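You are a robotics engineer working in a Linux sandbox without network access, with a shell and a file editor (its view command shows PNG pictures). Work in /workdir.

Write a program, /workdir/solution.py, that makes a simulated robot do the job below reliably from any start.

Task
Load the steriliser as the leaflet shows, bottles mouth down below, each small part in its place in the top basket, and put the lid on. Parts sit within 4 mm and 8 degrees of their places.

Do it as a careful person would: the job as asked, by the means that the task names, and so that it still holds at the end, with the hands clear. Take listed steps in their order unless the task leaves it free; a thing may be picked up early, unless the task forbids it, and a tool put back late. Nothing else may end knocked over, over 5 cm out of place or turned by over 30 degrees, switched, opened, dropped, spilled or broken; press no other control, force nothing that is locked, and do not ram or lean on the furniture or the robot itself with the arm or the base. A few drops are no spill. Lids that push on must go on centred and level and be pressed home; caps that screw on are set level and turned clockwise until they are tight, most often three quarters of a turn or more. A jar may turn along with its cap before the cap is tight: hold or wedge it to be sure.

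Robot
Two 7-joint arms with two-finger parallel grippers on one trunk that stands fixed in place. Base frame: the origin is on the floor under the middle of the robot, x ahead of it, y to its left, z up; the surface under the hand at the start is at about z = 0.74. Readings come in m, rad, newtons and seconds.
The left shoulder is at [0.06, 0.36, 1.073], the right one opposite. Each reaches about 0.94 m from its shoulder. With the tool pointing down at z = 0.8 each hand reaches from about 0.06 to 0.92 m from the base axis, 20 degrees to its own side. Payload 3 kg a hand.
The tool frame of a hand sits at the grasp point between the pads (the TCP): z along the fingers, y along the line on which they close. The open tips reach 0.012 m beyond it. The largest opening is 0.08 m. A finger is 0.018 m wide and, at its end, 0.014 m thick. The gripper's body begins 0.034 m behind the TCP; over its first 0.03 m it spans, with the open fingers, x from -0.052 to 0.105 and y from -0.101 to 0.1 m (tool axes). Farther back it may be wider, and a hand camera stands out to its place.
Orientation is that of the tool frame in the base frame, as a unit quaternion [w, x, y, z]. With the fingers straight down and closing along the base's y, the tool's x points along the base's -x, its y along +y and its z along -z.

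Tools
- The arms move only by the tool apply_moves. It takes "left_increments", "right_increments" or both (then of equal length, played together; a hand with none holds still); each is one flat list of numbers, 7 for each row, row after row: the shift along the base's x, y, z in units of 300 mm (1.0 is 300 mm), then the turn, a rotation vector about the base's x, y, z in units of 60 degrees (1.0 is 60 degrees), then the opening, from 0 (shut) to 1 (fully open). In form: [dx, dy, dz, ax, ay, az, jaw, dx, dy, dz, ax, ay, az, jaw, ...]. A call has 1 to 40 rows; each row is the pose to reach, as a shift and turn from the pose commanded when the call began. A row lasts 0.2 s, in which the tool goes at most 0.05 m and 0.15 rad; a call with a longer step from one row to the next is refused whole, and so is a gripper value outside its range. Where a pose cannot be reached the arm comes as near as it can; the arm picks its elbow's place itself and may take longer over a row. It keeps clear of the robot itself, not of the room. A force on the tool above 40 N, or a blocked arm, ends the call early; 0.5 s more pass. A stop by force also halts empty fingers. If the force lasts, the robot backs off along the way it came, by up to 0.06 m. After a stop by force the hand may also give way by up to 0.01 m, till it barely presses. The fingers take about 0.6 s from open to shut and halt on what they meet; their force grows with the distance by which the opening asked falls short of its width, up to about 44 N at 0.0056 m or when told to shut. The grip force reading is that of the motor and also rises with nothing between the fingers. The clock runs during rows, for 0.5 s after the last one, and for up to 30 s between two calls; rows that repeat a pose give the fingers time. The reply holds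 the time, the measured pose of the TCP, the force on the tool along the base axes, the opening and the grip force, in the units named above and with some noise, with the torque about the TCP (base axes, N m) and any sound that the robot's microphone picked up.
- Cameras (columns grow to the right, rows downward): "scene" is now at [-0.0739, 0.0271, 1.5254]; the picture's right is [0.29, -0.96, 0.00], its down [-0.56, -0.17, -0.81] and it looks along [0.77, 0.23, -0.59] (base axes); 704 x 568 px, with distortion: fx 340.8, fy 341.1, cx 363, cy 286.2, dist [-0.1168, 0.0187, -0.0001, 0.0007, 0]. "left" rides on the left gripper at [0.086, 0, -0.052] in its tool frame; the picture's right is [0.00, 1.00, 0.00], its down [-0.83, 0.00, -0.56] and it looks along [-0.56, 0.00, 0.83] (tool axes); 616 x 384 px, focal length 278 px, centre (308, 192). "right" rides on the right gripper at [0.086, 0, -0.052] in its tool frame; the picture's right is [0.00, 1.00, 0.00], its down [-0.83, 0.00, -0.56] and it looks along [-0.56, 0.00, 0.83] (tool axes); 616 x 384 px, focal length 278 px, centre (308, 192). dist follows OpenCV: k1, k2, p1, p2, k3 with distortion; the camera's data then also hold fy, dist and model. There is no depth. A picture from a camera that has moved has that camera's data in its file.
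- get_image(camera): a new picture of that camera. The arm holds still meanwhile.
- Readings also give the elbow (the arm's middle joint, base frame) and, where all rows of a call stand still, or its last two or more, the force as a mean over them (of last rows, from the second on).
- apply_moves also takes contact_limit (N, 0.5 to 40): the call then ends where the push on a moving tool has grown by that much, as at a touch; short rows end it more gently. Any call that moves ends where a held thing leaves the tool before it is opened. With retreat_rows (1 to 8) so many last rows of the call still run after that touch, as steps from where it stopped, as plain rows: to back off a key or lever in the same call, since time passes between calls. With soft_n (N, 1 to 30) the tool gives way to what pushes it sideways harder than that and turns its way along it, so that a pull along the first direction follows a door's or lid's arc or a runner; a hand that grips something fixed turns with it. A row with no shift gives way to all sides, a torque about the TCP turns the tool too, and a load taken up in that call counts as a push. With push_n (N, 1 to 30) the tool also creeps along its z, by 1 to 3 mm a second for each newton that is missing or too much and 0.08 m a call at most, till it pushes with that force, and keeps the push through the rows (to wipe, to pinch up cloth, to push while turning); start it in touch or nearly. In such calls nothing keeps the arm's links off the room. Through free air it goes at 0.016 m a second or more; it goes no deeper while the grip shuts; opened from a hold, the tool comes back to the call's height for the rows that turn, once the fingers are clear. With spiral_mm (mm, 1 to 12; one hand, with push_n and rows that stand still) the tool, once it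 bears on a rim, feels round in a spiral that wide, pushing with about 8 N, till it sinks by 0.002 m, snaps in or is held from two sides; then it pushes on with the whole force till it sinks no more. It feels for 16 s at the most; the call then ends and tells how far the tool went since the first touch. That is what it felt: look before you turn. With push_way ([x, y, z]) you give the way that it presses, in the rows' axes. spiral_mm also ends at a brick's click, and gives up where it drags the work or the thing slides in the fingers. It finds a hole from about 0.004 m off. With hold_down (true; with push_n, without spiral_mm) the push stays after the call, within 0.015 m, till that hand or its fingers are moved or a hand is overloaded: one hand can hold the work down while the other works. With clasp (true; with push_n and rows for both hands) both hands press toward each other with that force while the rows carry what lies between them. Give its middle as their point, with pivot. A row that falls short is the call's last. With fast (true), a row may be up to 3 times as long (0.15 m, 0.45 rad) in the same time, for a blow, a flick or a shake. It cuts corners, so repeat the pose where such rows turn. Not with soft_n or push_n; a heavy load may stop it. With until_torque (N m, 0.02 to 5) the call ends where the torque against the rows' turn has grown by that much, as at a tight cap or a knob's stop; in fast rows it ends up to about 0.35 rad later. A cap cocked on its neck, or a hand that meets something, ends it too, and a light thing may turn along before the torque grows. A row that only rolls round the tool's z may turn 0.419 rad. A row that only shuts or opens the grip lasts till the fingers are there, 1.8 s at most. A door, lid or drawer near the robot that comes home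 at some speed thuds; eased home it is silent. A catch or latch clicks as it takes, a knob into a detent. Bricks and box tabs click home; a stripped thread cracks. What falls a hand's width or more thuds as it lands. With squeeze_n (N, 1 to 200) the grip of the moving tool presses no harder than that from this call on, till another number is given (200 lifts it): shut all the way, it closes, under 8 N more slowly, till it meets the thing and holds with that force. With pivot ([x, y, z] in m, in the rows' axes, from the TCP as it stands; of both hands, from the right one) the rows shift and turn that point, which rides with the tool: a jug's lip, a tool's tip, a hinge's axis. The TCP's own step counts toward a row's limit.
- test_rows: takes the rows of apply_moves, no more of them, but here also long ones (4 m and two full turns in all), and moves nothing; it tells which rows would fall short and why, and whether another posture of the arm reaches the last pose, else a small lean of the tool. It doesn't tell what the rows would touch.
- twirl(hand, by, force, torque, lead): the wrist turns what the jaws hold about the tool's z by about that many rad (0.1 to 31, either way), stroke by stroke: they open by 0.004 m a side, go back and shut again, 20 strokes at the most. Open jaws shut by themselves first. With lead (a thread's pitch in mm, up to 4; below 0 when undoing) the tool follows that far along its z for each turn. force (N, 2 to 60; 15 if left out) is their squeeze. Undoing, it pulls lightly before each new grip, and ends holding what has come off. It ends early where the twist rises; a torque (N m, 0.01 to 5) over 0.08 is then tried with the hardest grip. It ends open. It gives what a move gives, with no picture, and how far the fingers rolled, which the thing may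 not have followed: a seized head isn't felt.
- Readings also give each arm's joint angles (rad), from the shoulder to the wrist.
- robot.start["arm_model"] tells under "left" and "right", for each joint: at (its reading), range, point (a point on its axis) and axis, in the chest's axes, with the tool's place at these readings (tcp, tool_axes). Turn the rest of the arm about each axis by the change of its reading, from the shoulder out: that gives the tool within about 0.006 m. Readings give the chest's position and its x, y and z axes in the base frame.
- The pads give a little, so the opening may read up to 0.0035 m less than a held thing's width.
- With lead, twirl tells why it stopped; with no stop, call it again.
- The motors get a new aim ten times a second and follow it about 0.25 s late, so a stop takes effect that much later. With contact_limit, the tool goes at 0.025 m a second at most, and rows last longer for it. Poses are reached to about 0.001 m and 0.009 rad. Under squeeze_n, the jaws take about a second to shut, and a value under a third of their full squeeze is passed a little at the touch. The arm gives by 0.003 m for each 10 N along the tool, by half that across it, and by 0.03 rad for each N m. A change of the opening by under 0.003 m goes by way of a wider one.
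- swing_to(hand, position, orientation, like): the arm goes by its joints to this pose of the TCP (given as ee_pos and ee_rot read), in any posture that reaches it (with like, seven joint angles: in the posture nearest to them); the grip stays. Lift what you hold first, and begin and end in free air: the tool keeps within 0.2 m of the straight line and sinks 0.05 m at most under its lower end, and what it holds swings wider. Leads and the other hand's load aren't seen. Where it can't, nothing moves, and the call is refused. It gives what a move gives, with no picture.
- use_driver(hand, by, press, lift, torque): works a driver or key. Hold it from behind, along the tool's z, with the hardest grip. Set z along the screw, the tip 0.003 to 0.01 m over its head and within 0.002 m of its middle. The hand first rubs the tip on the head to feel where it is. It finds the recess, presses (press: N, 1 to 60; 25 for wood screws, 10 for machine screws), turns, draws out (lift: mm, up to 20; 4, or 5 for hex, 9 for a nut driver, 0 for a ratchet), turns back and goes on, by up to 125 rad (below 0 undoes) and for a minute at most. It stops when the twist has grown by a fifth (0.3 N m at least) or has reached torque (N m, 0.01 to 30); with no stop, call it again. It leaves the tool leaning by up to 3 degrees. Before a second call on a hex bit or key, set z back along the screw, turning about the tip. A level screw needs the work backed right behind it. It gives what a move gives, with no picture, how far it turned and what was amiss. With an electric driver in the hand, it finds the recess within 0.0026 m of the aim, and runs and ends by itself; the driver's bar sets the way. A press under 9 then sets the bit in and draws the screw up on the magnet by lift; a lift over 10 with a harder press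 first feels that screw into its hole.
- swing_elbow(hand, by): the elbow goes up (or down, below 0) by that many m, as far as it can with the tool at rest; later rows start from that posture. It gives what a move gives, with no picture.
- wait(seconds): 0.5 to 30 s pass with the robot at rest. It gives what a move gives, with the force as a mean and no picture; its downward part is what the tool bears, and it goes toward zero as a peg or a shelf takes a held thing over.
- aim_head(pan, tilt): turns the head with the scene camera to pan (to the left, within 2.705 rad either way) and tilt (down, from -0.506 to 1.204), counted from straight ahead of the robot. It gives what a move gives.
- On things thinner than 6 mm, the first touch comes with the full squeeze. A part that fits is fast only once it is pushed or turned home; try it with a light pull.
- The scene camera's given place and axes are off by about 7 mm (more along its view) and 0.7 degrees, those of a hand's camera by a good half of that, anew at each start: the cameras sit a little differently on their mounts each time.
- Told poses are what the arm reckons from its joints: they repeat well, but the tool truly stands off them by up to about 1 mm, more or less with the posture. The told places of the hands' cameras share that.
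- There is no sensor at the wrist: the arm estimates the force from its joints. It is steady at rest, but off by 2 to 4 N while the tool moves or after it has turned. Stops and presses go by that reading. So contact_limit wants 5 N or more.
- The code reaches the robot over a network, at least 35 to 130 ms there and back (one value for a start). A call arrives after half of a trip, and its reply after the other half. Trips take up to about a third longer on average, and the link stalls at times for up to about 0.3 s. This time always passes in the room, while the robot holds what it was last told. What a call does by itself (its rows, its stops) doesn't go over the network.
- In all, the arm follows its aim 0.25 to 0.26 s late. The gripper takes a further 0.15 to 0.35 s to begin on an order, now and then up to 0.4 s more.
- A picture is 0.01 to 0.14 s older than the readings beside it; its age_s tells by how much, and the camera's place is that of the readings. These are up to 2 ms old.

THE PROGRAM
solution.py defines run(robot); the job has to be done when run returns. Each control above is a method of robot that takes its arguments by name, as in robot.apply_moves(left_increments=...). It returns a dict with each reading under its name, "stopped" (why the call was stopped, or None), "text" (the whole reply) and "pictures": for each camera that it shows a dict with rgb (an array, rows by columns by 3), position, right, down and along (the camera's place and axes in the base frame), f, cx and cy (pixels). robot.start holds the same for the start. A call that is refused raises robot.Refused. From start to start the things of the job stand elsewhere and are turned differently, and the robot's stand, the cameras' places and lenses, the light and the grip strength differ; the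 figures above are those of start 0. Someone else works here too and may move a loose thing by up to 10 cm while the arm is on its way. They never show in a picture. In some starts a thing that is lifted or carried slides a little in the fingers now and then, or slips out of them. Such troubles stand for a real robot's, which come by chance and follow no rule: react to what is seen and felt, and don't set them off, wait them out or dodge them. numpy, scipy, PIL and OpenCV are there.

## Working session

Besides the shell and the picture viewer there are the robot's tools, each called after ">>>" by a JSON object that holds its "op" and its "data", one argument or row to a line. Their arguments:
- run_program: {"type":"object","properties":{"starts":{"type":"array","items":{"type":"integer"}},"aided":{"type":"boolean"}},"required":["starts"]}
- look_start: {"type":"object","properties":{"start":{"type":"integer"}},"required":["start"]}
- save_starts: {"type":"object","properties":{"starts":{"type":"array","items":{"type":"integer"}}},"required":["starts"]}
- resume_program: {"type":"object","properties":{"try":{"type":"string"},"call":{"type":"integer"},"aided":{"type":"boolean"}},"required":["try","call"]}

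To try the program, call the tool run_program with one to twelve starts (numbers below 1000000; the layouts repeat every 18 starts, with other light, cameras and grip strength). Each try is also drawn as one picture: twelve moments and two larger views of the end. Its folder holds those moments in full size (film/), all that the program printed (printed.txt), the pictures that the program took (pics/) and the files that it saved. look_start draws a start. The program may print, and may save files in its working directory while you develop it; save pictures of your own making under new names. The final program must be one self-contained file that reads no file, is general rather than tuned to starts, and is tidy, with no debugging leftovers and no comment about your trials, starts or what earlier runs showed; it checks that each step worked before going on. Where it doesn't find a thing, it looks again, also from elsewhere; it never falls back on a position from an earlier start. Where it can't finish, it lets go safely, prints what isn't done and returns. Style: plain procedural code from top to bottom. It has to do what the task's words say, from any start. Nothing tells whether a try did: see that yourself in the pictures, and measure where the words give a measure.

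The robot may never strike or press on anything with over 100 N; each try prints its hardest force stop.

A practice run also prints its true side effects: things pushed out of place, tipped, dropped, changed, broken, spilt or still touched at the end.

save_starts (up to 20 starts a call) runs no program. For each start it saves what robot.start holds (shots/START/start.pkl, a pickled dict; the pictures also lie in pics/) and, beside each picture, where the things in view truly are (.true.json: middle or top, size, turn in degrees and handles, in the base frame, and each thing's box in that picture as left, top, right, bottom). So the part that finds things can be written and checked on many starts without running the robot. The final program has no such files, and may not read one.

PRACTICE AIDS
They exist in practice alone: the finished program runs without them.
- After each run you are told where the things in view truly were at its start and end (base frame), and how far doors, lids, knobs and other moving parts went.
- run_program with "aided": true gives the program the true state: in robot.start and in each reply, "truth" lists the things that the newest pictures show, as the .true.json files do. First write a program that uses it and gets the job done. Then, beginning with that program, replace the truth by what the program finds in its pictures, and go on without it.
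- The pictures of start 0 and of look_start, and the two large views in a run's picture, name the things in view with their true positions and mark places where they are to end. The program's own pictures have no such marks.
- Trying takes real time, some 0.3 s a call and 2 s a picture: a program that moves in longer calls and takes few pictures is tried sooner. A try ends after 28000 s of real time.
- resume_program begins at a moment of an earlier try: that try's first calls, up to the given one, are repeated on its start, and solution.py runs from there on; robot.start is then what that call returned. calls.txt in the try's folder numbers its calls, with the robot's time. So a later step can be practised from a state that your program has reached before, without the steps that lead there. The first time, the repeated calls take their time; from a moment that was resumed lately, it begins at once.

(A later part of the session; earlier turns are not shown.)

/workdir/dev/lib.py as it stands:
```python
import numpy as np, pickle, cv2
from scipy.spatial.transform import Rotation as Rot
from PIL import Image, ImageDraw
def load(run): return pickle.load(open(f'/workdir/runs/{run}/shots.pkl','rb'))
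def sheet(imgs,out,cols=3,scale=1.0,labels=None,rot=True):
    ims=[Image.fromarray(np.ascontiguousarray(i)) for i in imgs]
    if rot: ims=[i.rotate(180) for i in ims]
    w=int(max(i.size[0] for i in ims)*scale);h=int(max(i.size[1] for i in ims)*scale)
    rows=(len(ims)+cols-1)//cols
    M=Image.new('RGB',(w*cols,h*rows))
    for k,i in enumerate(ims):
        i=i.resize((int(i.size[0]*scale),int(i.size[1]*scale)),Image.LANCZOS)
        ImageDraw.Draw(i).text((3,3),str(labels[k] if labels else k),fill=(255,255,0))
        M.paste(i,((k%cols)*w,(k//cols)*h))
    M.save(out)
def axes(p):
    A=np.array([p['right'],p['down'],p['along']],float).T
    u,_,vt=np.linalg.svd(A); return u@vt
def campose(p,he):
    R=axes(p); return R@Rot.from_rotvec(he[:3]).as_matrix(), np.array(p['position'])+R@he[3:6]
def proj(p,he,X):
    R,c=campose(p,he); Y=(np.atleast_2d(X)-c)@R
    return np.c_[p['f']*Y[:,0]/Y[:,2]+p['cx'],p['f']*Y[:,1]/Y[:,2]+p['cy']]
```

View /workdir/pics/a.png

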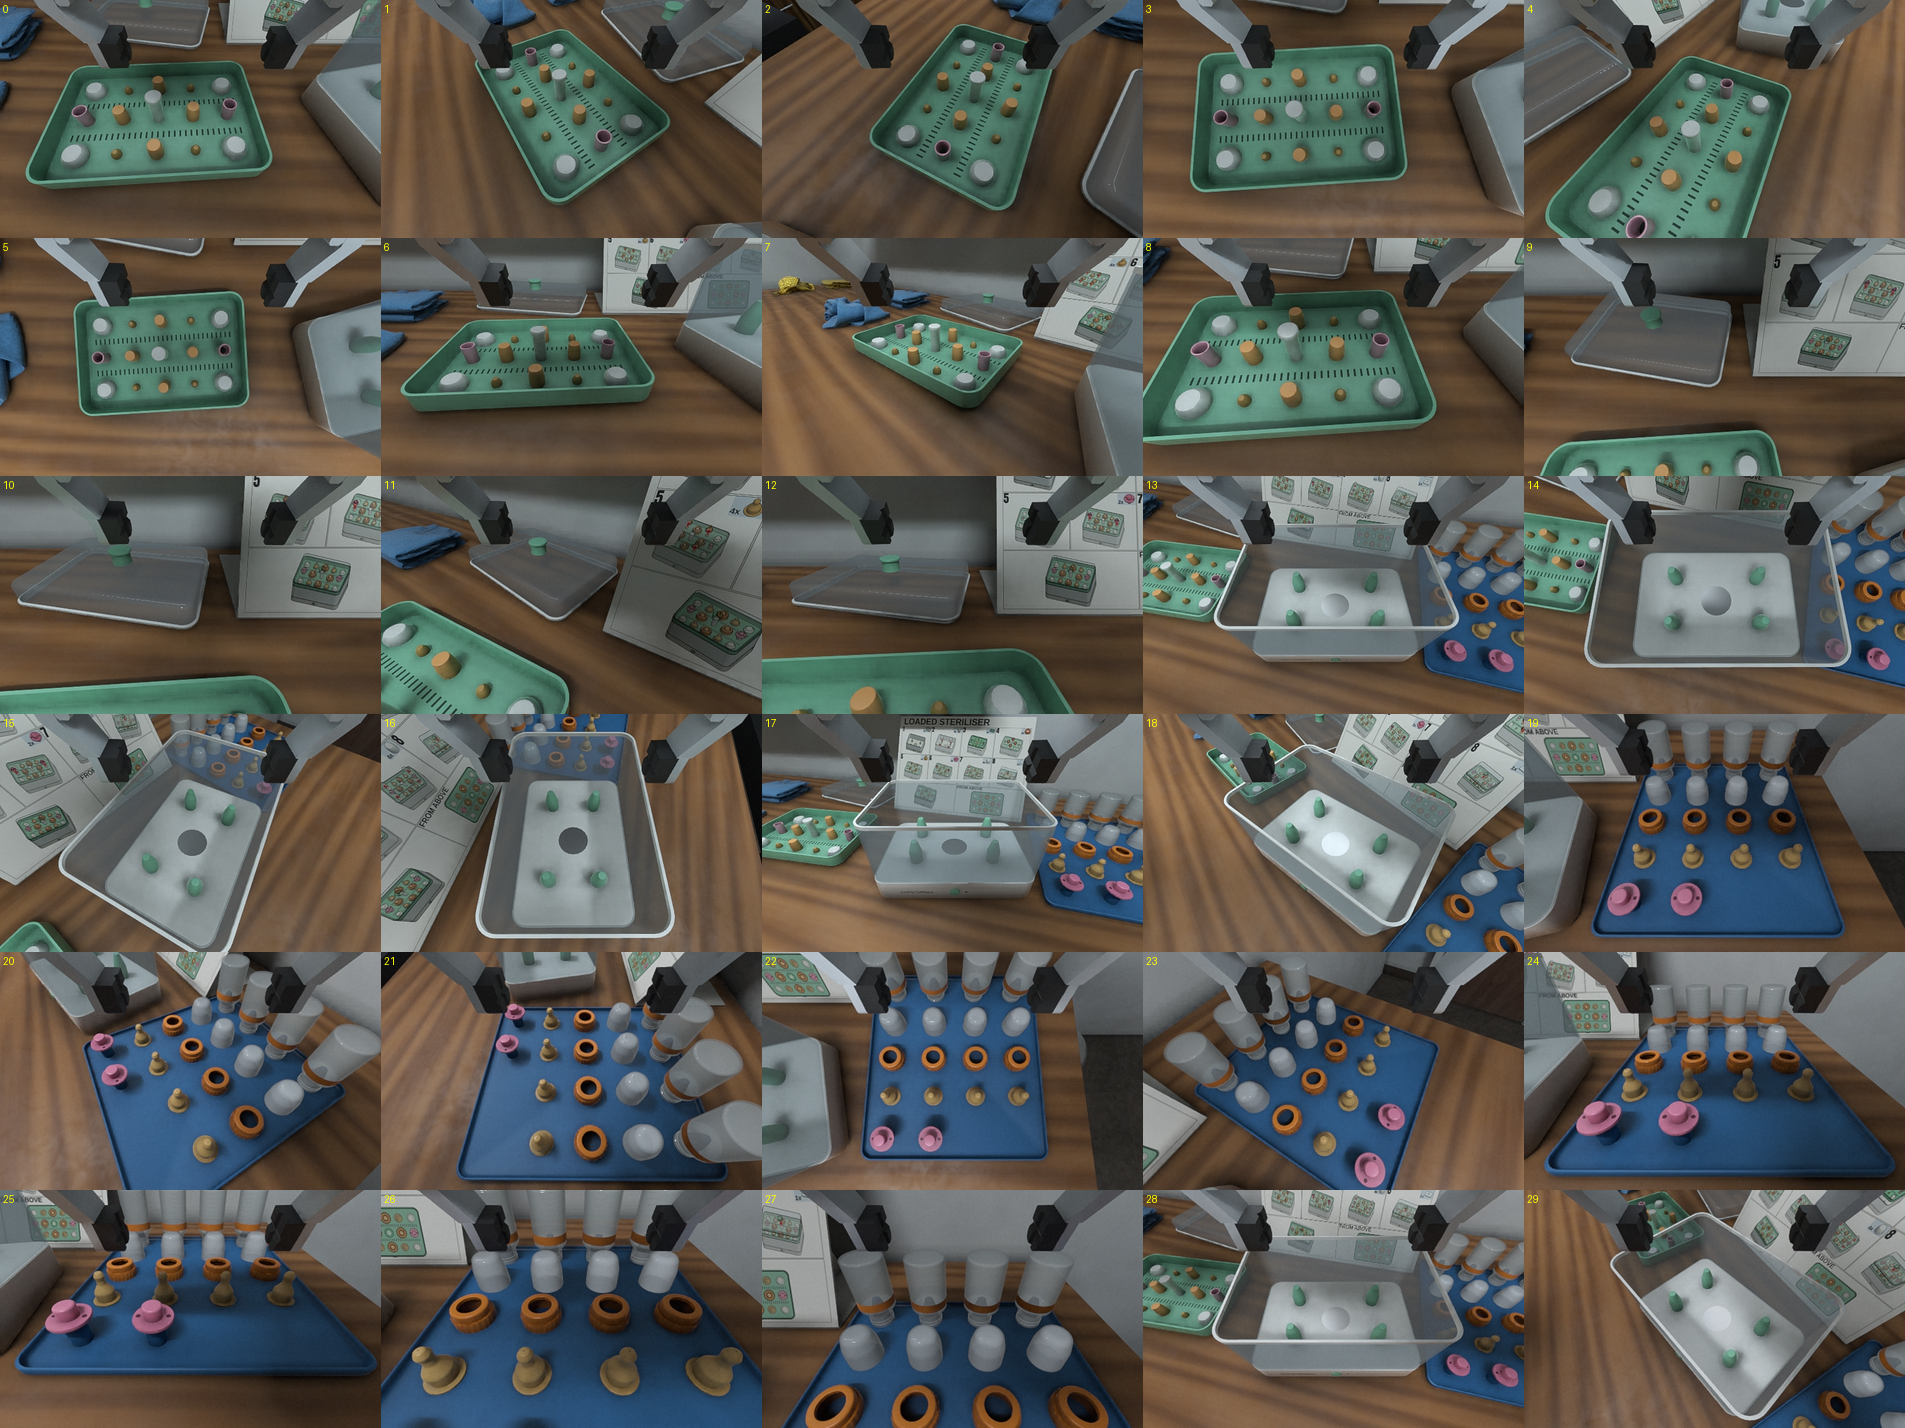

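```bash
cd /workdir; python3 -c "
import sys; sys.path.insert(0,'dev')
from lib import *
S=load('003_start0')
def crop(i,x0,y0,x1,y1): return np.ascontiguousarray(S[i]['rgb'][::-1,::-1][y0:y1,x0:x1])
ims=[crop(25,0,100,300,290),crop(26,160,60,460,330),crop(27,160,80,460,300),crop(6,100,110,400,300),crop(12,30,90,330,260),crop(17,130,90,430,310)]
sheet(ims,'pics/a.png',3,2.3,rot=False)
"
```

```text
(no output)
```

View /workdir/pics/a.png

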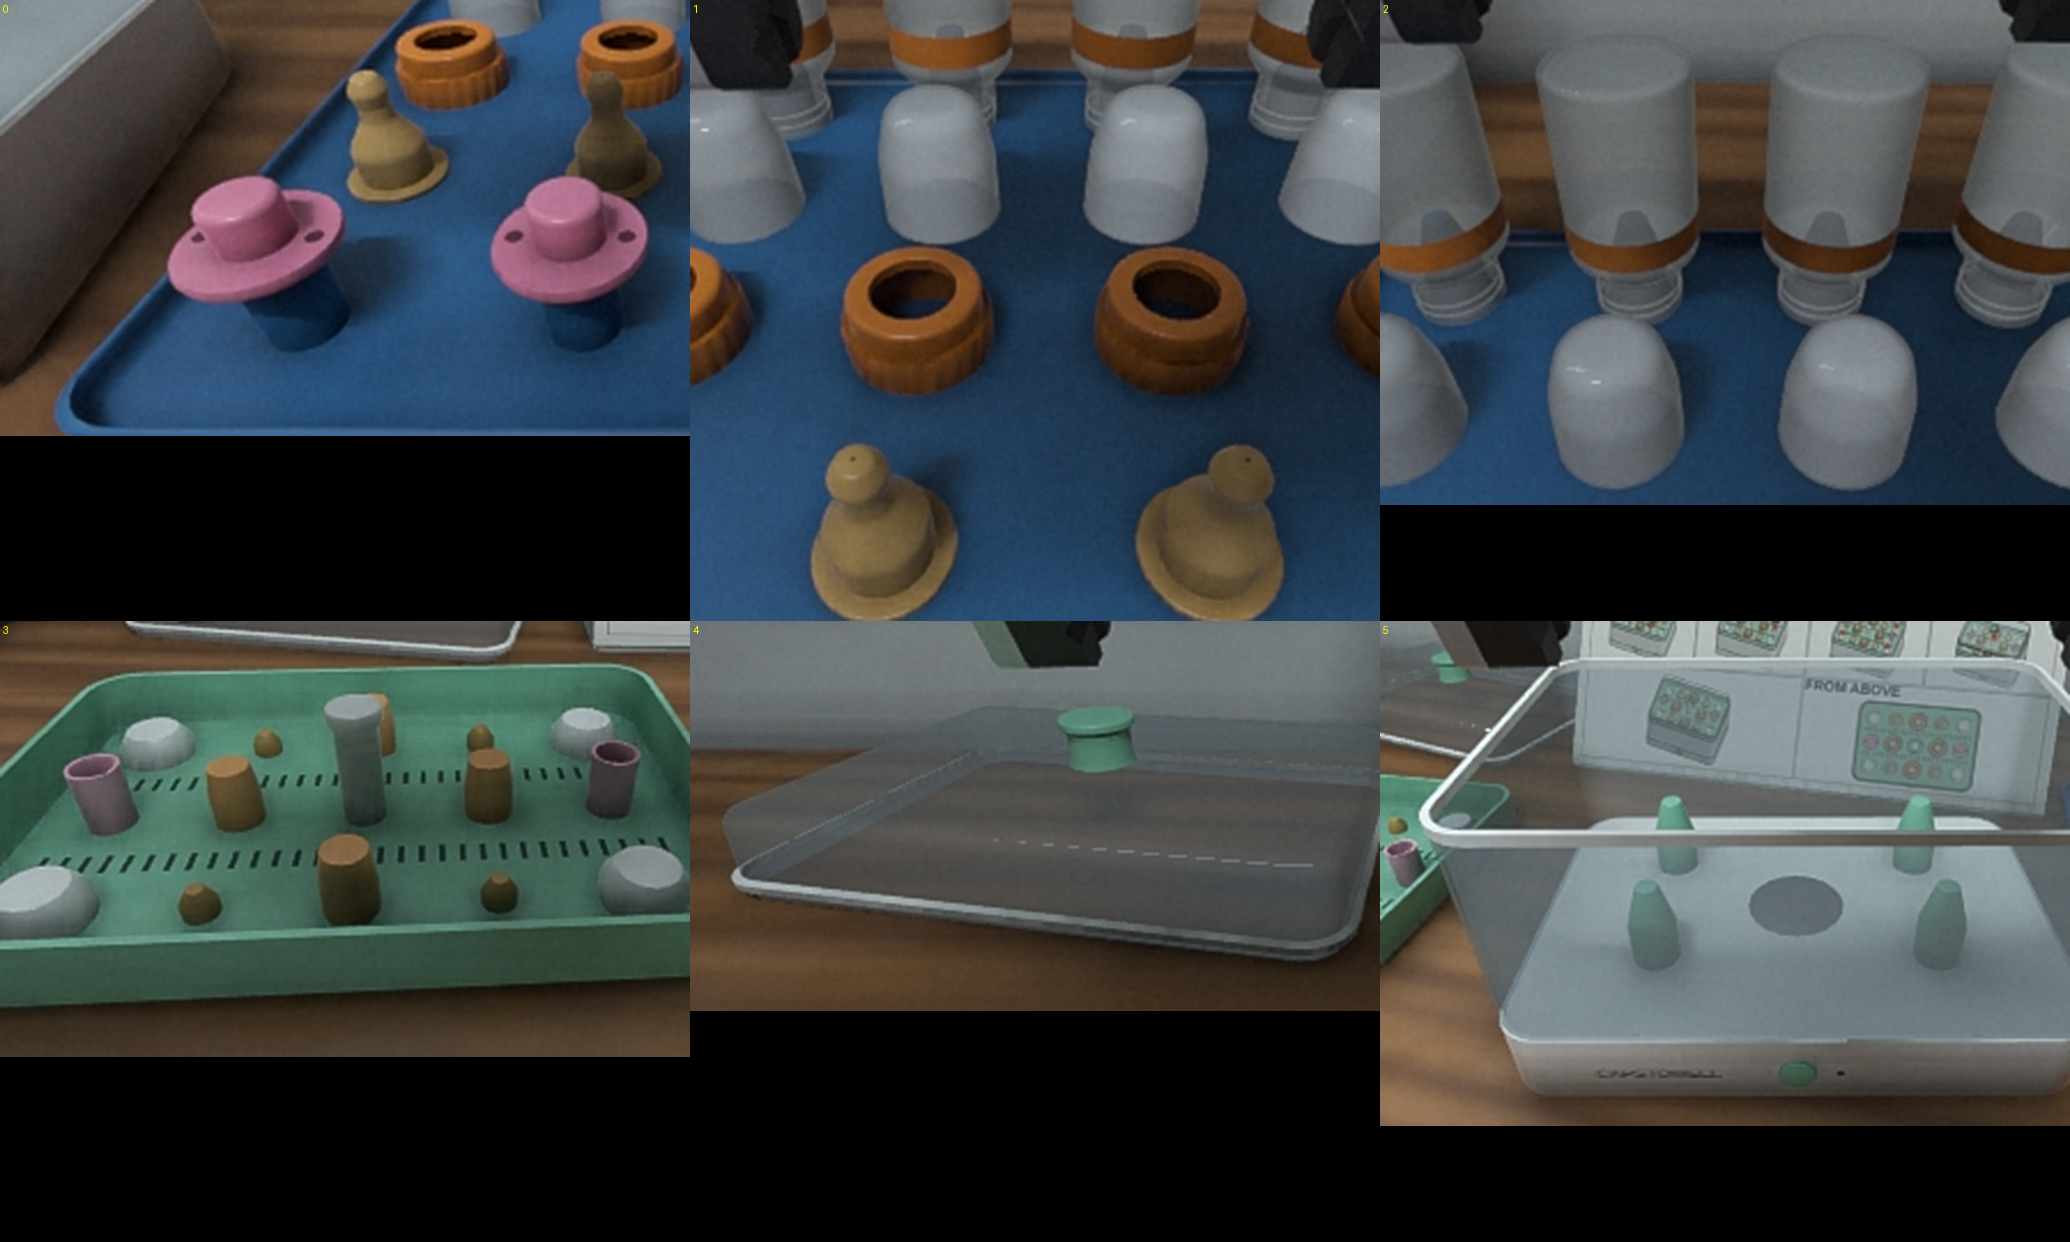

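```bash
cd /workdir; cat > dev/sift_cal.py <<'EOF'
import sys; sys.path.insert(0,'/workdir/dev')
from lib import *
from scipy.optimize import least_squares
def rays(p,he,uv):
    R,c=campose(p,he); d=np.c_[(uv[:,0]-p['cx'])/p['f'],(uv[:,1]-p['cy'])/p['f'],np.ones(len(uv))]@R.T
    return c,d/np.linalg.norm(d,axis=1)[:,None]
def epi(a,b,he,ua,ub):
    c1,d1=rays(a,he[a['cam']],ua); c2,d2=rays(b,he[b['cam']],ub)
    t=c2-c1; t/=np.linalg.norm(t)
    n1=np.cross(t,d1); n2=np.cross(t,d2)
    e=np.sum(n1*d2,1); return e/np.sqrt((n1**2).sum(1)+(n2**2).sum(1))*a['f']
def calibrate(S,verbose=True):
    sift=cv2.SIFT_create(contrastThreshold=0.015)
    F=[]
    for s in S:
        g=cv2.cvtColor(s['rgb'],cv2.COLOR_RGB2GRAY); m=np.full(g.shape,255,np.uint8); m[265:,20:205]=0; m[265:,395:600]=0
        k,d=sift.detectAndCompute(g,m); F.append((np.array([x.pt for x in k])-0.25,d))
    pairs=[]; he={'left':np.zeros(6),'right':np.zeros(6)}
    bf=cv2.BFMatcher()
    for i in range(len(S)):
        for j in range(i):
            if np.linalg.norm(S[i]['position']-S[j]['position'])<0.03: continue
            ms=[m[0] for m in bf.knnMatch(F[i][1],F[j][1],2) if m[0].distance<0.7*m[1].distance]
            if len(ms)<10: continue
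            ua=F[i][0][[m.queryIdx for m in ms]]; ub=F[j][0][[m.trainIdx for m in ms]]
            ok=abs(epi(S[i],S[j],he,ua,ub))<10
            if ok.sum()>=10: pairs.append((i,j,ua[ok],ub[ok]))
    def res(x):
        he={'left':x[:6],'right':x[6:]}
        return np.concatenate([epi(S[i],S[j],he,a,b) for i,j,a,b in pairs]+[x[:12]/0.05])
    x=np.zeros(12)
    for sc in (2,1,0.4): 
        r=least_squares(res,x,loss='cauchy',f_scale=sc,x_scale=0.005); x=r.x
    if verbose:
        print(len(pairs),len(r.fun),'med',np.median(abs(r.fun)))
        sd=np.sqrt(np.diag(np.linalg.inv(r.jac.T@r.jac)))*0.4
        for k in (0,6): print(np.round(np.degrees(x[k:k+3]),3),np.round(x[k+3:k+6]*1000,2),'sd',np.round(np.degrees(sd[k:k+3]),3),np.round(sd[k+3:k+6]*1000,2))
    return {'left':x[:6],'right':x[6:]}
if __name__=='__main__':
    S=load('003_start0'); S2=load('002_start0')
    for r in S2:
        h=list(r['pictures'])[0]; p=r['pictures'][h]; p['cam']=h; S.append(p)
    he=calibrate(S); pickle.dump(he,open('/workdir/dev/he0.pkl','wb'))
EOF
time python3 dev/sift_cal.py
```

```text
190 6303 med 0.25373907235982684
[ 0.285  0.146 -0.158] [ 2.21  1.41 -2.24] sd [0.012 0.014 0.006] [0.13 0.14 0.11]
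[0.139 0.104 0.181] [3.29 0.26 1.76] sd [0.037 0.042 0.025] [0.34 0.28 0.27]
real	0m12.357s
user	0m17.084s
sys	0m0.506s
```

```bash
cd /workdir; python3 -c "
import sys; sys.path.insert(0,'dev')
from lib import *
ims=[];lab=[]
for s in range(18):
    st=pickle.load(open(f'shots/{s}/start.pkl','rb'))
    for h in ('left','right'): ims.append(st['pictures'][h]['rgb']); lab.append(f'{s}{h[0]}')
sheet(ims,'pics/a.png',6,0.55,lab)
"
```

```text
(no output)
```

View /workdir/pics/a.png

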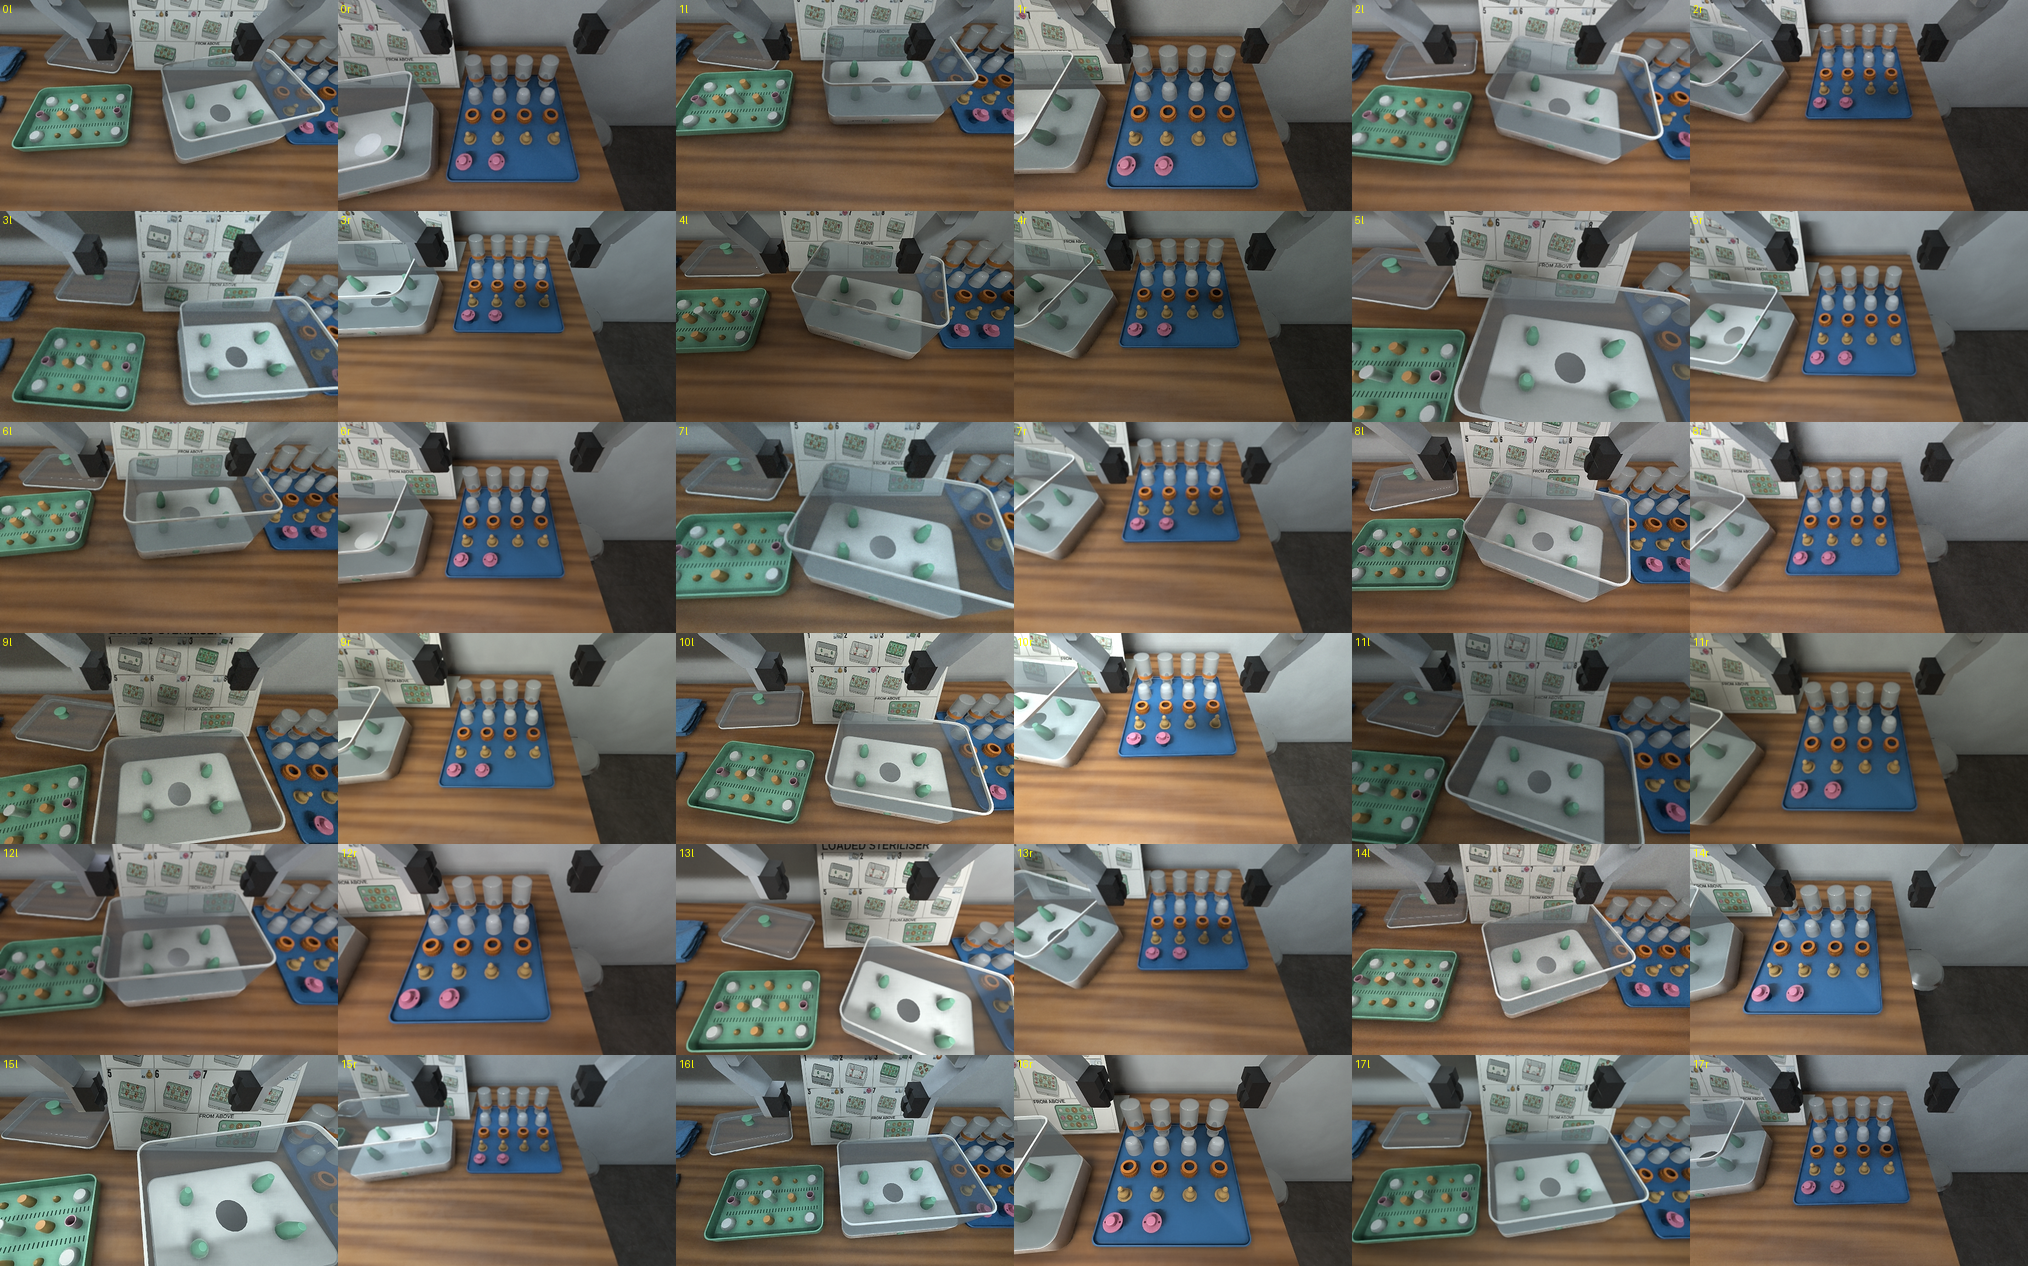

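```bash
cd /workdir; cat > dev/shapefit.py <<'EOF'
import sys; sys.path.insert(0,'/workdir/dev')
from lib import *
from scipy.optimize import least_squares
from scipy.ndimage import map_coordinates
# dev-only shape measuring. a solid: dict(c=(x,y),core=(a,b),prof=[(r,z)],crease=[idx]) in mm
def ring_samples(core,rmax,sp):
    a,b=core; n=max(4,int(np.pi/2*rmax/sp)); S=[];U=[]
    for q in range(4):
        sx,sy=[(1,1),(-1,1),(-1,-1),(1,-1)][q]; nx,ny=[(1,1),(-1,1),(-1,-1),(1,-1)][(q+1)%4]
        for i in range(n):
            t=(q+i/n)*np.pi/2; S.append((sx,sy)); U.append((np.cos(t),np.sin(t)))
        L=2*(a if q%2==0 else b); m=int(L/sp/1.5); t=(q+1)*np.pi/2
        for i in range(m):
            S.append((sx+(nx-sx)*i/m,sy+(ny-sy)*i/m)); U.append((np.cos(t),np.sin(t)))
    return np.array(S,float),np.array(U)
def topo(s,eye,sp=2.5):
    prof=np.array(s['prof'],float); core=np.array(s.get('core',(0,0)),float)
    S,U=ring_samples(core,prof[:,0].max(),sp); B=np.array(s['c'])+S*core
    d=np.diff(prof,axis=0); L=np.linalg.norm(d,axis=1); n=np.c_[d[:,1],-d[:,0]]/L[:,None]
    rad=((eye[:2]-B)*U).sum(1)
    f=n[:,:1]*(rad[None]-prof[:-1,:1])+n[:,1:]*(eye[2]-prof[:-1,1:]); fr=f>0
    out=[]; M=len(d); closed=np.allclose(prof[0],prof[-1])
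    for j in range(0 if closed else 1,M):
        cvx=d[j-1,0]*d[j,1]-d[j-1,1]*d[j,0]>0
        sel=((fr[j-1]!=fr[j])&cvx)
        if j in s.get('crease',[]): sel|=fr[j-1]&fr[j]
        if j in s.get('skip',[]): continue
        m=n[j-1]+n[j]
        for k in np.nonzero(sel)[0]: out.append((j,*S[k],*U[k],-U[k,1],U[k,0],0,m[0]*U[k,0],m[0]*U[k,1],m[1]))
    for j in range(M):
        if n[j,0]<=0.05: continue
        for k in np.nonzero(fr[j]!=np.roll(fr[j],-1))[0]:
            k2=(k+1)%len(U); w=f[j,k]/(f[j,k]-f[j,k2]); u=U[k]*(1-w)+U[k2]*w; u/=np.linalg.norm(u); ss=S[k]*(1-w)+S[k2]*w
            m=max(1,int(L[j]/sp))
            for i in range(m): out.append((j+(i+.5)/m,*ss,*u,d[j,0]*u[0]/L[j],d[j,0]*u[1]/L[j],d[j,1]/L[j],n[j,0]*u[0],n[j,0]*u[1],n[j,1]))
    return np.array(out).reshape(-1,11)
def points(s,T):
    prof=np.array(s['prof'],float); i=np.arange(len(prof))
    r=np.interp(T[:,0],i,prof[:,0]); z=np.interp(T[:,0],i,prof[:,1])
    return np.c_[np.array(s['c'])+T[:,1:3]*np.array(s.get('core',(0,0)))+r[:,None]*T[:,3:5],z]
def inside(s,X):
    prof=np.array(s['prof'],float); img=np.zeros((1000,400),np.uint8)
    pp=prof.copy(); pp[pp[:,0]==0,0]=-3
    cv2.fillPoly(img,[np.round((pp+[0,20])*4).astype(np.int32)],1); img=cv2.erode(img,np.ones((3,3),np.uint8))
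    q=np.maximum(abs(X[...,:2]-s['c'])-s.get('core',(0,0)),0); r=np.hypot(q[...,0],q[...,1])
    return img[np.clip(((X[...,2]+20)*4).astype(int),0,999),np.clip((r*4).astype(int),0,399)]>0
def world(pose,X):
    return Rot.from_euler('z',pose[3],degrees=True).apply(X/1000)+pose[:3]
def measure(p,he,solids,pose,rng,occ=()):
    R,c=campose(p,he); Ro=Rot.from_euler('z',pose[3],degrees=True); eye=Ro.inv().apply(c-pose[:3])*1000
    if 'sm' not in p: p['sm']=cv2.GaussianBlur(p['rgb'].astype(np.float32),(0,0),0.7)
    obs=[]
    for si,s in enumerate(solids):
        if s.get('ghost'): continue
        T=topo(s,eye)
        if not len(T): continue
        X=points(s,T); d=eye-X; d/=np.linalg.norm(d,axis=1)[:,None]
        ray=(X+0.3*T[:,8:11])[:,None]+d[:,None]*np.arange(1.5,120,1.0)[None,:,None]
        vis=np.ones(len(X),bool)
        for o in solids: vis&=~inside(o,ray).any(1)
        q=proj(p,he,world(pose,X)); t=proj(p,he,world(pose,X+0.1*T[:,5:8]))-q; o=proj(p,he,world(pose,X+0.1*T[:,8:11]))-q
        t/=np.linalg.norm(t,axis=1)[:,None]; n=np.c_[t[:,1],-t[:,0]]; n*=np.where((n*o).sum(1)<0,-1,1)[:,None]
        vis&=(q[:,0]>8)&(q[:,0]<608)&(q[:,1]>8)&(q[:,1]<376)&~((q[:,1]>262)&((q[:,0]<205)|(q[:,0]>390)))&(((world(pose,X)-c)@R[:,2])>0.03)
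        T,q,n,t=T[vis],q[vis],n[vis],t[vis]
        if not len(T): continue
        ss=np.arange(-rng-1,rng+1.01,0.25)
        pr=0
        for k in (-1,0,1):
            g=(q+k*t)[:,None]+n[:,None]*ss[None,:,None]
            pr=pr+np.stack([map_coordinates(p['sm'][...,ch],[g[...,1],g[...,0]],order=1) for ch in range(3)],-1)/3
        dd=pr[:,4:]-pr[:,:-4]; lum=dd.mean(-1,keepdims=True)
        g=np.linalg.norm(dd-lum*0.5,axis=-1); s2=ss[2:-2]
        pk=np.zeros_like(g,bool); pk[:,1:-1]=(g[:,1:-1]>=g[:,:-2])&(g[:,1:-1]>g[:,2:])
        sc=g*pk*np.exp(-0.5*(s2/rng)**2); b=sc.argmax(1); i=np.arange(len(b)); ok=sc[i,b]>3
        b=np.clip(b,1,g.shape[1]-2); off=s2[b]+0.25*0.5*(g[i,b-1]-g[i,b+1])/np.minimum(g[i,b-1]-2*g[i,b]+g[i,b+1],-1e-6)
        obs.append((si,T[ok],(q+n*off[:,None])[ok],n[ok],q))
    return obs
def fit(S,he,make,par,free,views,rngs=(5,3,2,1.5,1.5),fit_he=(),verbose=True):
    par=dict(par); he={k:v.copy() for k,v in he.items()}
    for rng in rngs:
        solids,pose=make(par); O=[(S[v],measure(S[v],he[S[v]['cam']],solids,np.array(pose),rng)) for v in views]
        def unpack(x):
            q=dict(par); h=dict(he)
            for k,v in zip(free,x): q[k]=par[k]+v
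            for i,c in enumerate(fit_he): h[c]=he[c]+x[len(free)+6*i:len(free)+6*i+6]*np.array([3,3,3,1,1,1])*1e-3
            return q,h
        def res(x):
            q,h=unpack(x); solids,pose=make(q); pose=np.array(pose); out=[]
            for p,obs in O:
                if not obs: continue
                X=np.concatenate([points(solids[si],T) for si,T,*_ in obs]); e=np.concatenate([o[2] for o in obs]); n=np.concatenate([o[3] for o in obs])
                out.append(((proj(p,h[p['cam']],world(pose,X))-e)*n).sum(1))
            return np.concatenate(out+[x*0.15])
        r=least_squares(res,np.zeros(len(free)+6*len(fit_he)),loss='cauchy',f_scale=rng/4,max_nfev=8,diff_step=None)
        par,he=unpack(r.x)
    if verbose:
        print('n',len(r.fun),'med %.2f'%np.median(abs(r.fun)),{k:round(float(par[k]),2) for k in free})
        for c in fit_he: print(c,np.round(np.degrees(he[c][:3]),2),np.round(he[c][3:]*1000,2))
    return par,he
def overlay(p,he,solids,pose,k=3,box=None):
    obs=measure(p,he,solids,np.array(pose),1.5); im=cv2.resize(p['rgb'],None,fx=k,fy=k,interpolation=cv2.INTER_CUBIC)
    im=np.clip(im*1.3,0,255).astype(np.uint8)
    Q=np.concatenate([o[4] for o in obs])
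    for q in Q: cv2.circle(im,tuple(np.round(((q+.5)*k-.5)*16).astype(int)),16,(255,0,0),-1,cv2.LINE_AA,4)
    a=np.maximum(Q.min(0)-8,0).astype(int)*k; b=(Q.max(0)+8).astype(int)*k
    return im[a[1]:b[1],a[0]:b[0]]
EOF
cat > dev/fit_basket.py <<'EOF'
from shapefit import *
S=load('003_start0'); he=pickle.load(open('/workdir/dev/he0.pkl','rb'))
def make(q):
    F=q['floor']; so=[]
    a,b,R=q['a']-q['R'],q['b']-q['R'],q['R']
    so.append(dict(c=(0,0),core=(a,b),prof=[(0,0),(R+q['tap'],0),(R,q['H']),(R-q['t'],q['H']),(R-q['t']+q['tap'],F),(0,F)],crease=[2,3]))
    for sx in (1,-1):
        for sy in (1,-1):
            so.append(dict(c=(sx*q['hu'],sy*q['hv']),prof=[(0,F),(q['hr'],F),(q['hr'],F+q['hz']),(q['hr2'],F+q['hz2']),(0,F+q['hz2'])],crease=[1,3]))
            so.append(dict(c=(sx*q['tu'],sy*q['tv']),prof=[(0,F),(q['tr'],F),(q['tr'],F+q['tz']),(q['tr2'],F+q['tz2']),(0,F+q['tz2'])],crease=[1]))
        for c in ((sx*q['ru'],0),(0,sx*q['rv'])):
            so.append(dict(c=c,prof=[(0,F),(q['rr'],F),(q['rr'],F+q['rz']),(q['rr2'],F+q['rz2']),(0,F+q['rz2'])],crease=[1,3]))
        so.append(dict(c=(sx*q['su'],0),prof=[(q['sri'],F),(q['sr'],F),(q['sr'],F+q['sz']),(q['sri'],F+q['sz']),(q['sri'],F)],crease=[1,3]))
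    so.append(dict(c=(0,0),prof=[(0,F),(q['pr'],F),(q['pr'],q['pz1']-2),(q['pr2'],q['pz1']),(q['pr2'],q['pz2']),(0,q['pz2'])],crease=[1]))
    return so,(q['x']/1000,q['y']/1000,0.74+q['z']/1000,q['yaw'])
par=dict(x=610,y=470,z=0,yaw=-88,floor=3,a=140,b=95,R=22,H=30,t=3,tap=0,hu=108,hv=56,hr=17,hz=4,hr2=12,hz2=12,tu=54,tv=56,tr=6,tz=4,tr2=3,tz2=10,ru=54,rv=56,rr=9.5,rz=14,rr2=8,rz2=24,su=108,sr=10,sri=8,sz=26,pr=8,pr2=10,pz1=46,pz2=50)
if __name__=='__main__':
    p=S[5]; g=(p['rgb'][...,1].astype(int)>p['rgb'][...,0]*1.3); ys,xs=np.nonzero(g); R,c=campose(p,he['left']); d=R@[(xs.mean()-308)/277.5,(ys.mean()-192)/277.5,1]; X=c+d*(0.765-c[2])/d[2]; print(X)
    par['x'],par['y']=X[0]*1000,X[1]*1000
    par,_=fit(S,he,make,par,['x','y','yaw','a','b','H'],[0,3,5,1,4],rngs=(8,5,3))
    par,_=fit(S,he,make,par,[k for k in par if k!='z'],range(9),rngs=(4,3,2,1.5))
    pickle.dump(par,open('/workdir/dev/basket.pkl','wb'))
    so,pose=make(par); sheet([overlay(S[v],he['left'],so,pose,2) for v in (6,8,7,4)],'/workdir/pics/a.png',2)
EOF
cd dev; time python3 fit_basket.py
```

```text
[0.61582946 0.50152087 0.765     ]
n 4579 med 0.89 {'x': 617.0, 'y': 493.07, 'yaw': -86.48, 'a': 135.77, 'b': 96.32, 'H': 30.51}
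n 11189 med 0.31 {'x': 616.02, 'y': 489.54, 'yaw': -86.33, 'floor': 3.59, 'a': 136.86, 'b': 95.24, 'R': 24.28, 'H': 29.93, 't': 0.0, 'tap': -1.12, 'hu': 104.09, 'hv': 56.08, 'hr': 16.28, 'hz': 6.94, 'hr2': 11.55, 'hz2': 14.01, 'tu': 52.06, 'tv': 56.08, 'tr': 6.54, 'tz': 4.59, 'tr2': 3.46, 'tz2': 10.36, 'ru': 52.11, 'rv': 56.2, 'rr': 10.18, 'rz': 10.22, 'rr2': 8.26, 'rz2': 25.68, 'su': 104.14, 'sr': 9.52, 'sri': 8.21, 'sz': 27.72, 'pr': 9.03, 'pr2': 10.58, 'pz1': 53.2, 'pz2': 53.86}
real	0m15.440s
user	0m18.832s
sys	0m0.224s
```

View /workdir/pics/a.png

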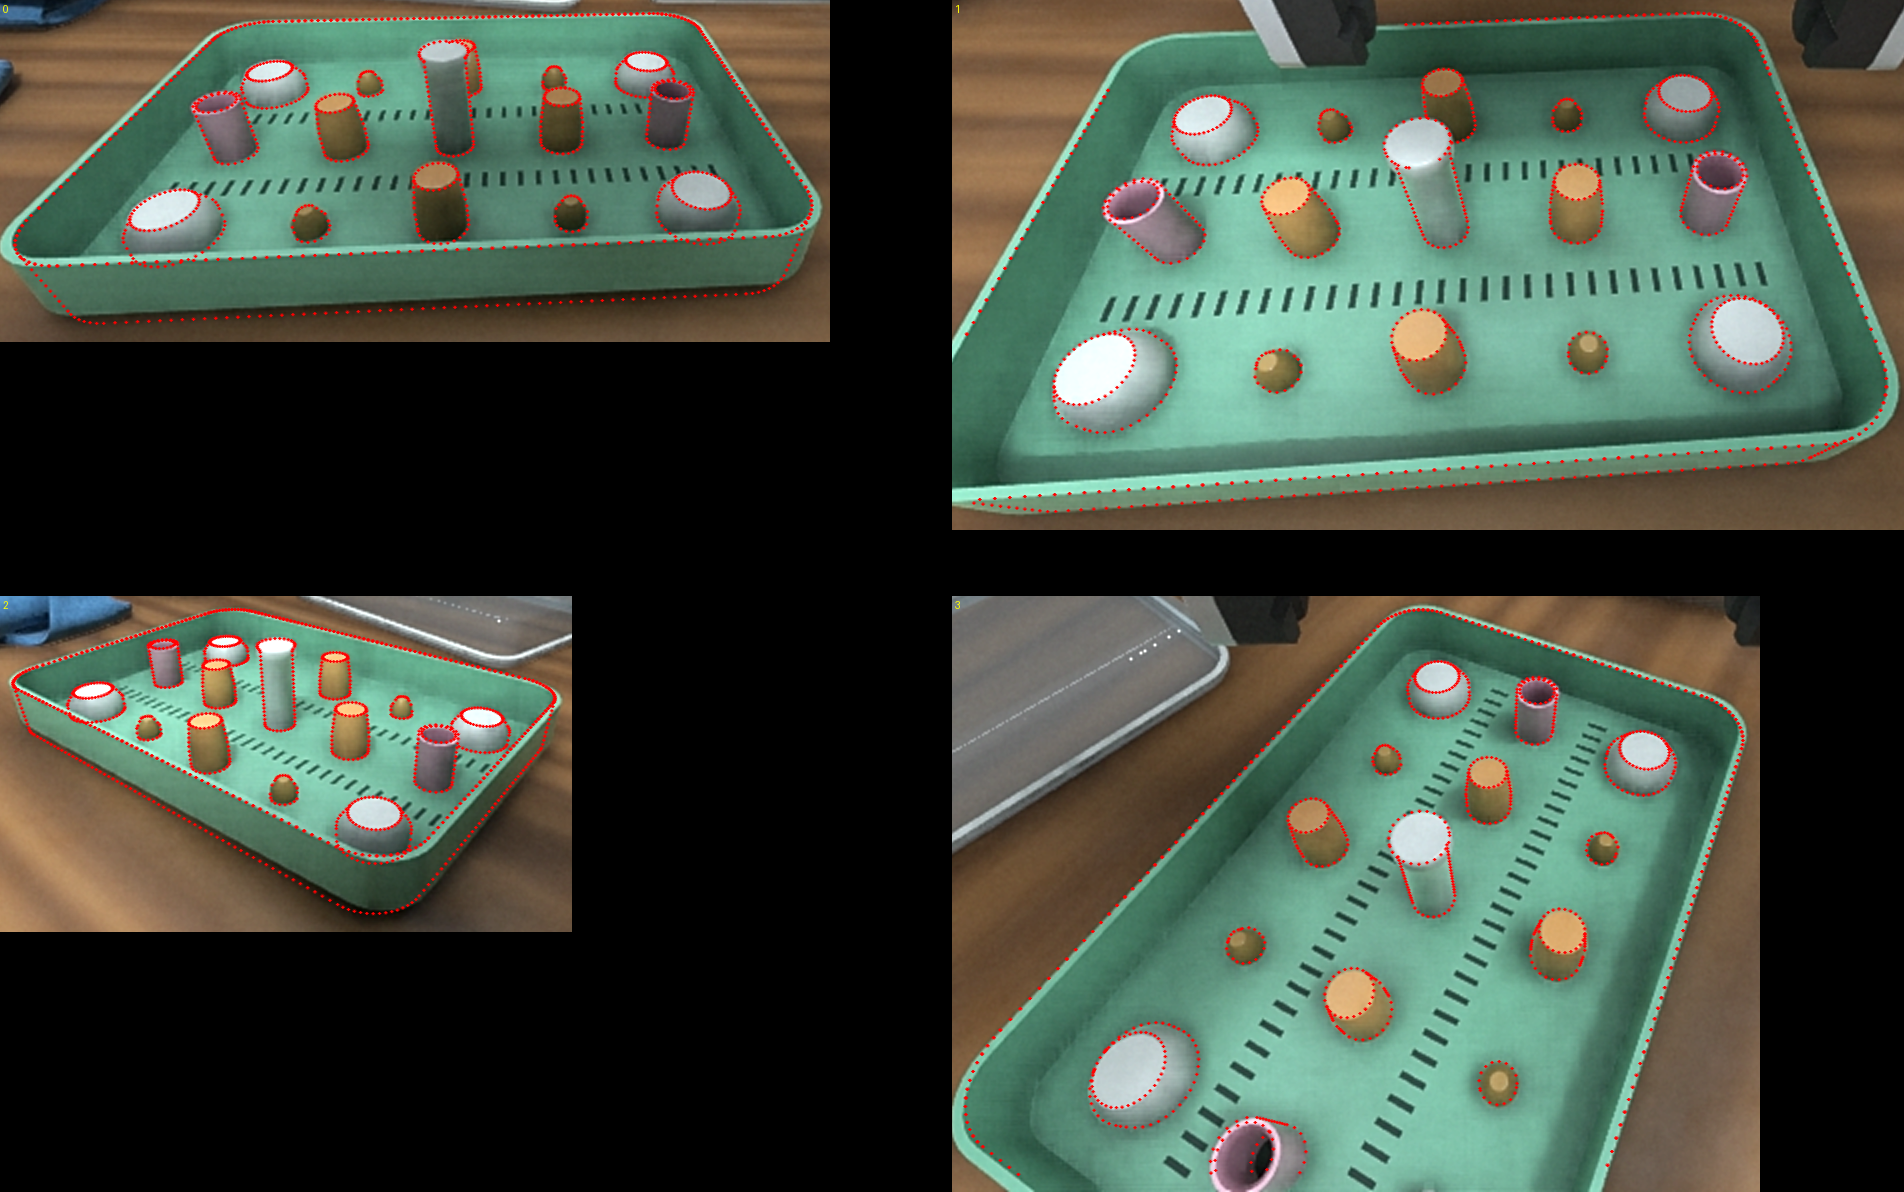

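```bash
cd /workdir/dev; cat > fit2.py <<'EOF'
from shapefit import *
import fit_basket as fb
S=fb.S; he=fb.he
par=pickle.load(open('basket.pkl','rb')); par.update(a=140,b=95,t=3,H=30,tap=0,R=22,pz1=50,pz2=54,pr=8.5,pr2=10.5)
par,he=fit(S,he,fb.make,par,[k for k in par],range(9),rngs=(1.5,1.5,1.2),fit_he=['left'])
pickle.dump(par,open('basket.pkl','wb'))
so,pose=fb.make(par); ims=[overlay(S[v],he['left'],so,pose,2) for v in (6,)]
def base(q):
    so=[]; a,b,R=q['a']-q['R'],q['b']-q['R'],q['R']; F=q['F']
    so.append(dict(c=(0,0),core=(a,b),prof=[(R-q['t'],q['H']-q['h']),(R,q['H']-q['h']),(R,q['H']),(R-q['t'],q['H']),(R-q['t'],q['H']-q['h'])]))
    for sx in (1,-1):
        for sy in (1,-1):
            so.append(dict(c=(sx*q['u'],sy*q['v']),prof=[(0,F),(q['r'],F),(q['r'],q['z1']),(q['r2'],q['z2']),(0,q['z2'])],crease=[1]))
    so.append(dict(c=(0,0),prof=[(0,F-1),(q['d'],F-1),(q['d'],F+.3),(0,F+.3)],crease=[2],skip=[1]))
    return so,(q['x']/1000,q['y']/1000,0.74+q['z']/1000,q['yaw'])
pb=dict(x=606,y=108,z=0,yaw=-77,a=140,b=95,R=22,t=3,H=156,h=4,F=40,u=65,v=38,r=10.5,z1=58,r2=4.5,z2=80,d=23)
pb,_=fit(S,he,base,pb,['u','v','F','z1','z2','d','x','y','yaw'],[13,14,15,16,18],rngs=(8,5,3))
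pb,he=fit(S,he,base,pb,[k for k in pb if k!='z'],[13,14,15,16,17,18,28,29],rngs=(2,1.5,1.2),fit_he=['right'])
so,pose=base(pb); ims+=[overlay(S[v],he[S[v]['cam']],so,pose,2) for v in (14,17,29)]
pickle.dump(he,open('he0b.pkl','wb'))
sheet(ims,'/workdir/pics/a.png',2)
EOF
python3 fit2.py
```

```text
n 11246 med 0.21 {'x': 615.86, 'y': 490.27, 'z': 0.12, 'yaw': -85.94, 'floor': 3.63, 'a': 140.16, 'b': 95.22, 'R': 22.45, 'H': 29.98, 't': 3.25, 'tap': -0.94, 'hu': 104.07, 'hv': 56.08, 'hr': 16.29, 'hz': 7.14, 'hr2': 11.54, 'hz2': 14.03, 'tu': 52.03, 'tv': 56.09, 'tr': 6.51, 'tz': 4.79, 'tr2': 3.92, 'tz2': 9.77, 'ru': 52.07, 'rv': 56.13, 'rr': 10.14, 'rz': 11.03, 'rr2': 8.25, 'rz2': 25.71, 'su': 104.11, 'sr': 9.72, 'sri': 7.92, 'sz': 27.4, 'pr': 9.0, 'pr2': 10.65, 'pz1': 48.18, 'pz2': 53.89}
left [ 0.29  0.23 -0.54] [ 2.65  1.68 -2.41]
n 3448 med 0.52 {'u': 72.08, 'v': 39.95, 'F': 44.7, 'z1': 72.52, 'z2': 92.07, 'd': 26.76, 'x': 606.51, 'y': 106.57, 'yaw': -76.49}
n 5592 med 0.24 {'x': 606.61, 'y': 106.47, 'yaw': -76.49, 'a': 140.16, 'b': 95.18, 'R': 22.49, 't': 3.02, 'H': 156.06, 'h': 5.48, 'F': 45.47, 'u': 72.13, 'v': 40.06, 'r': 11.72, 'z1': 66.91, 'r2': 5.61, 'z2': 89.85, 'd': 26.71}
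right [ 0.01  0.16 -0.36] [ 2.79 -0.7   2.71]
```

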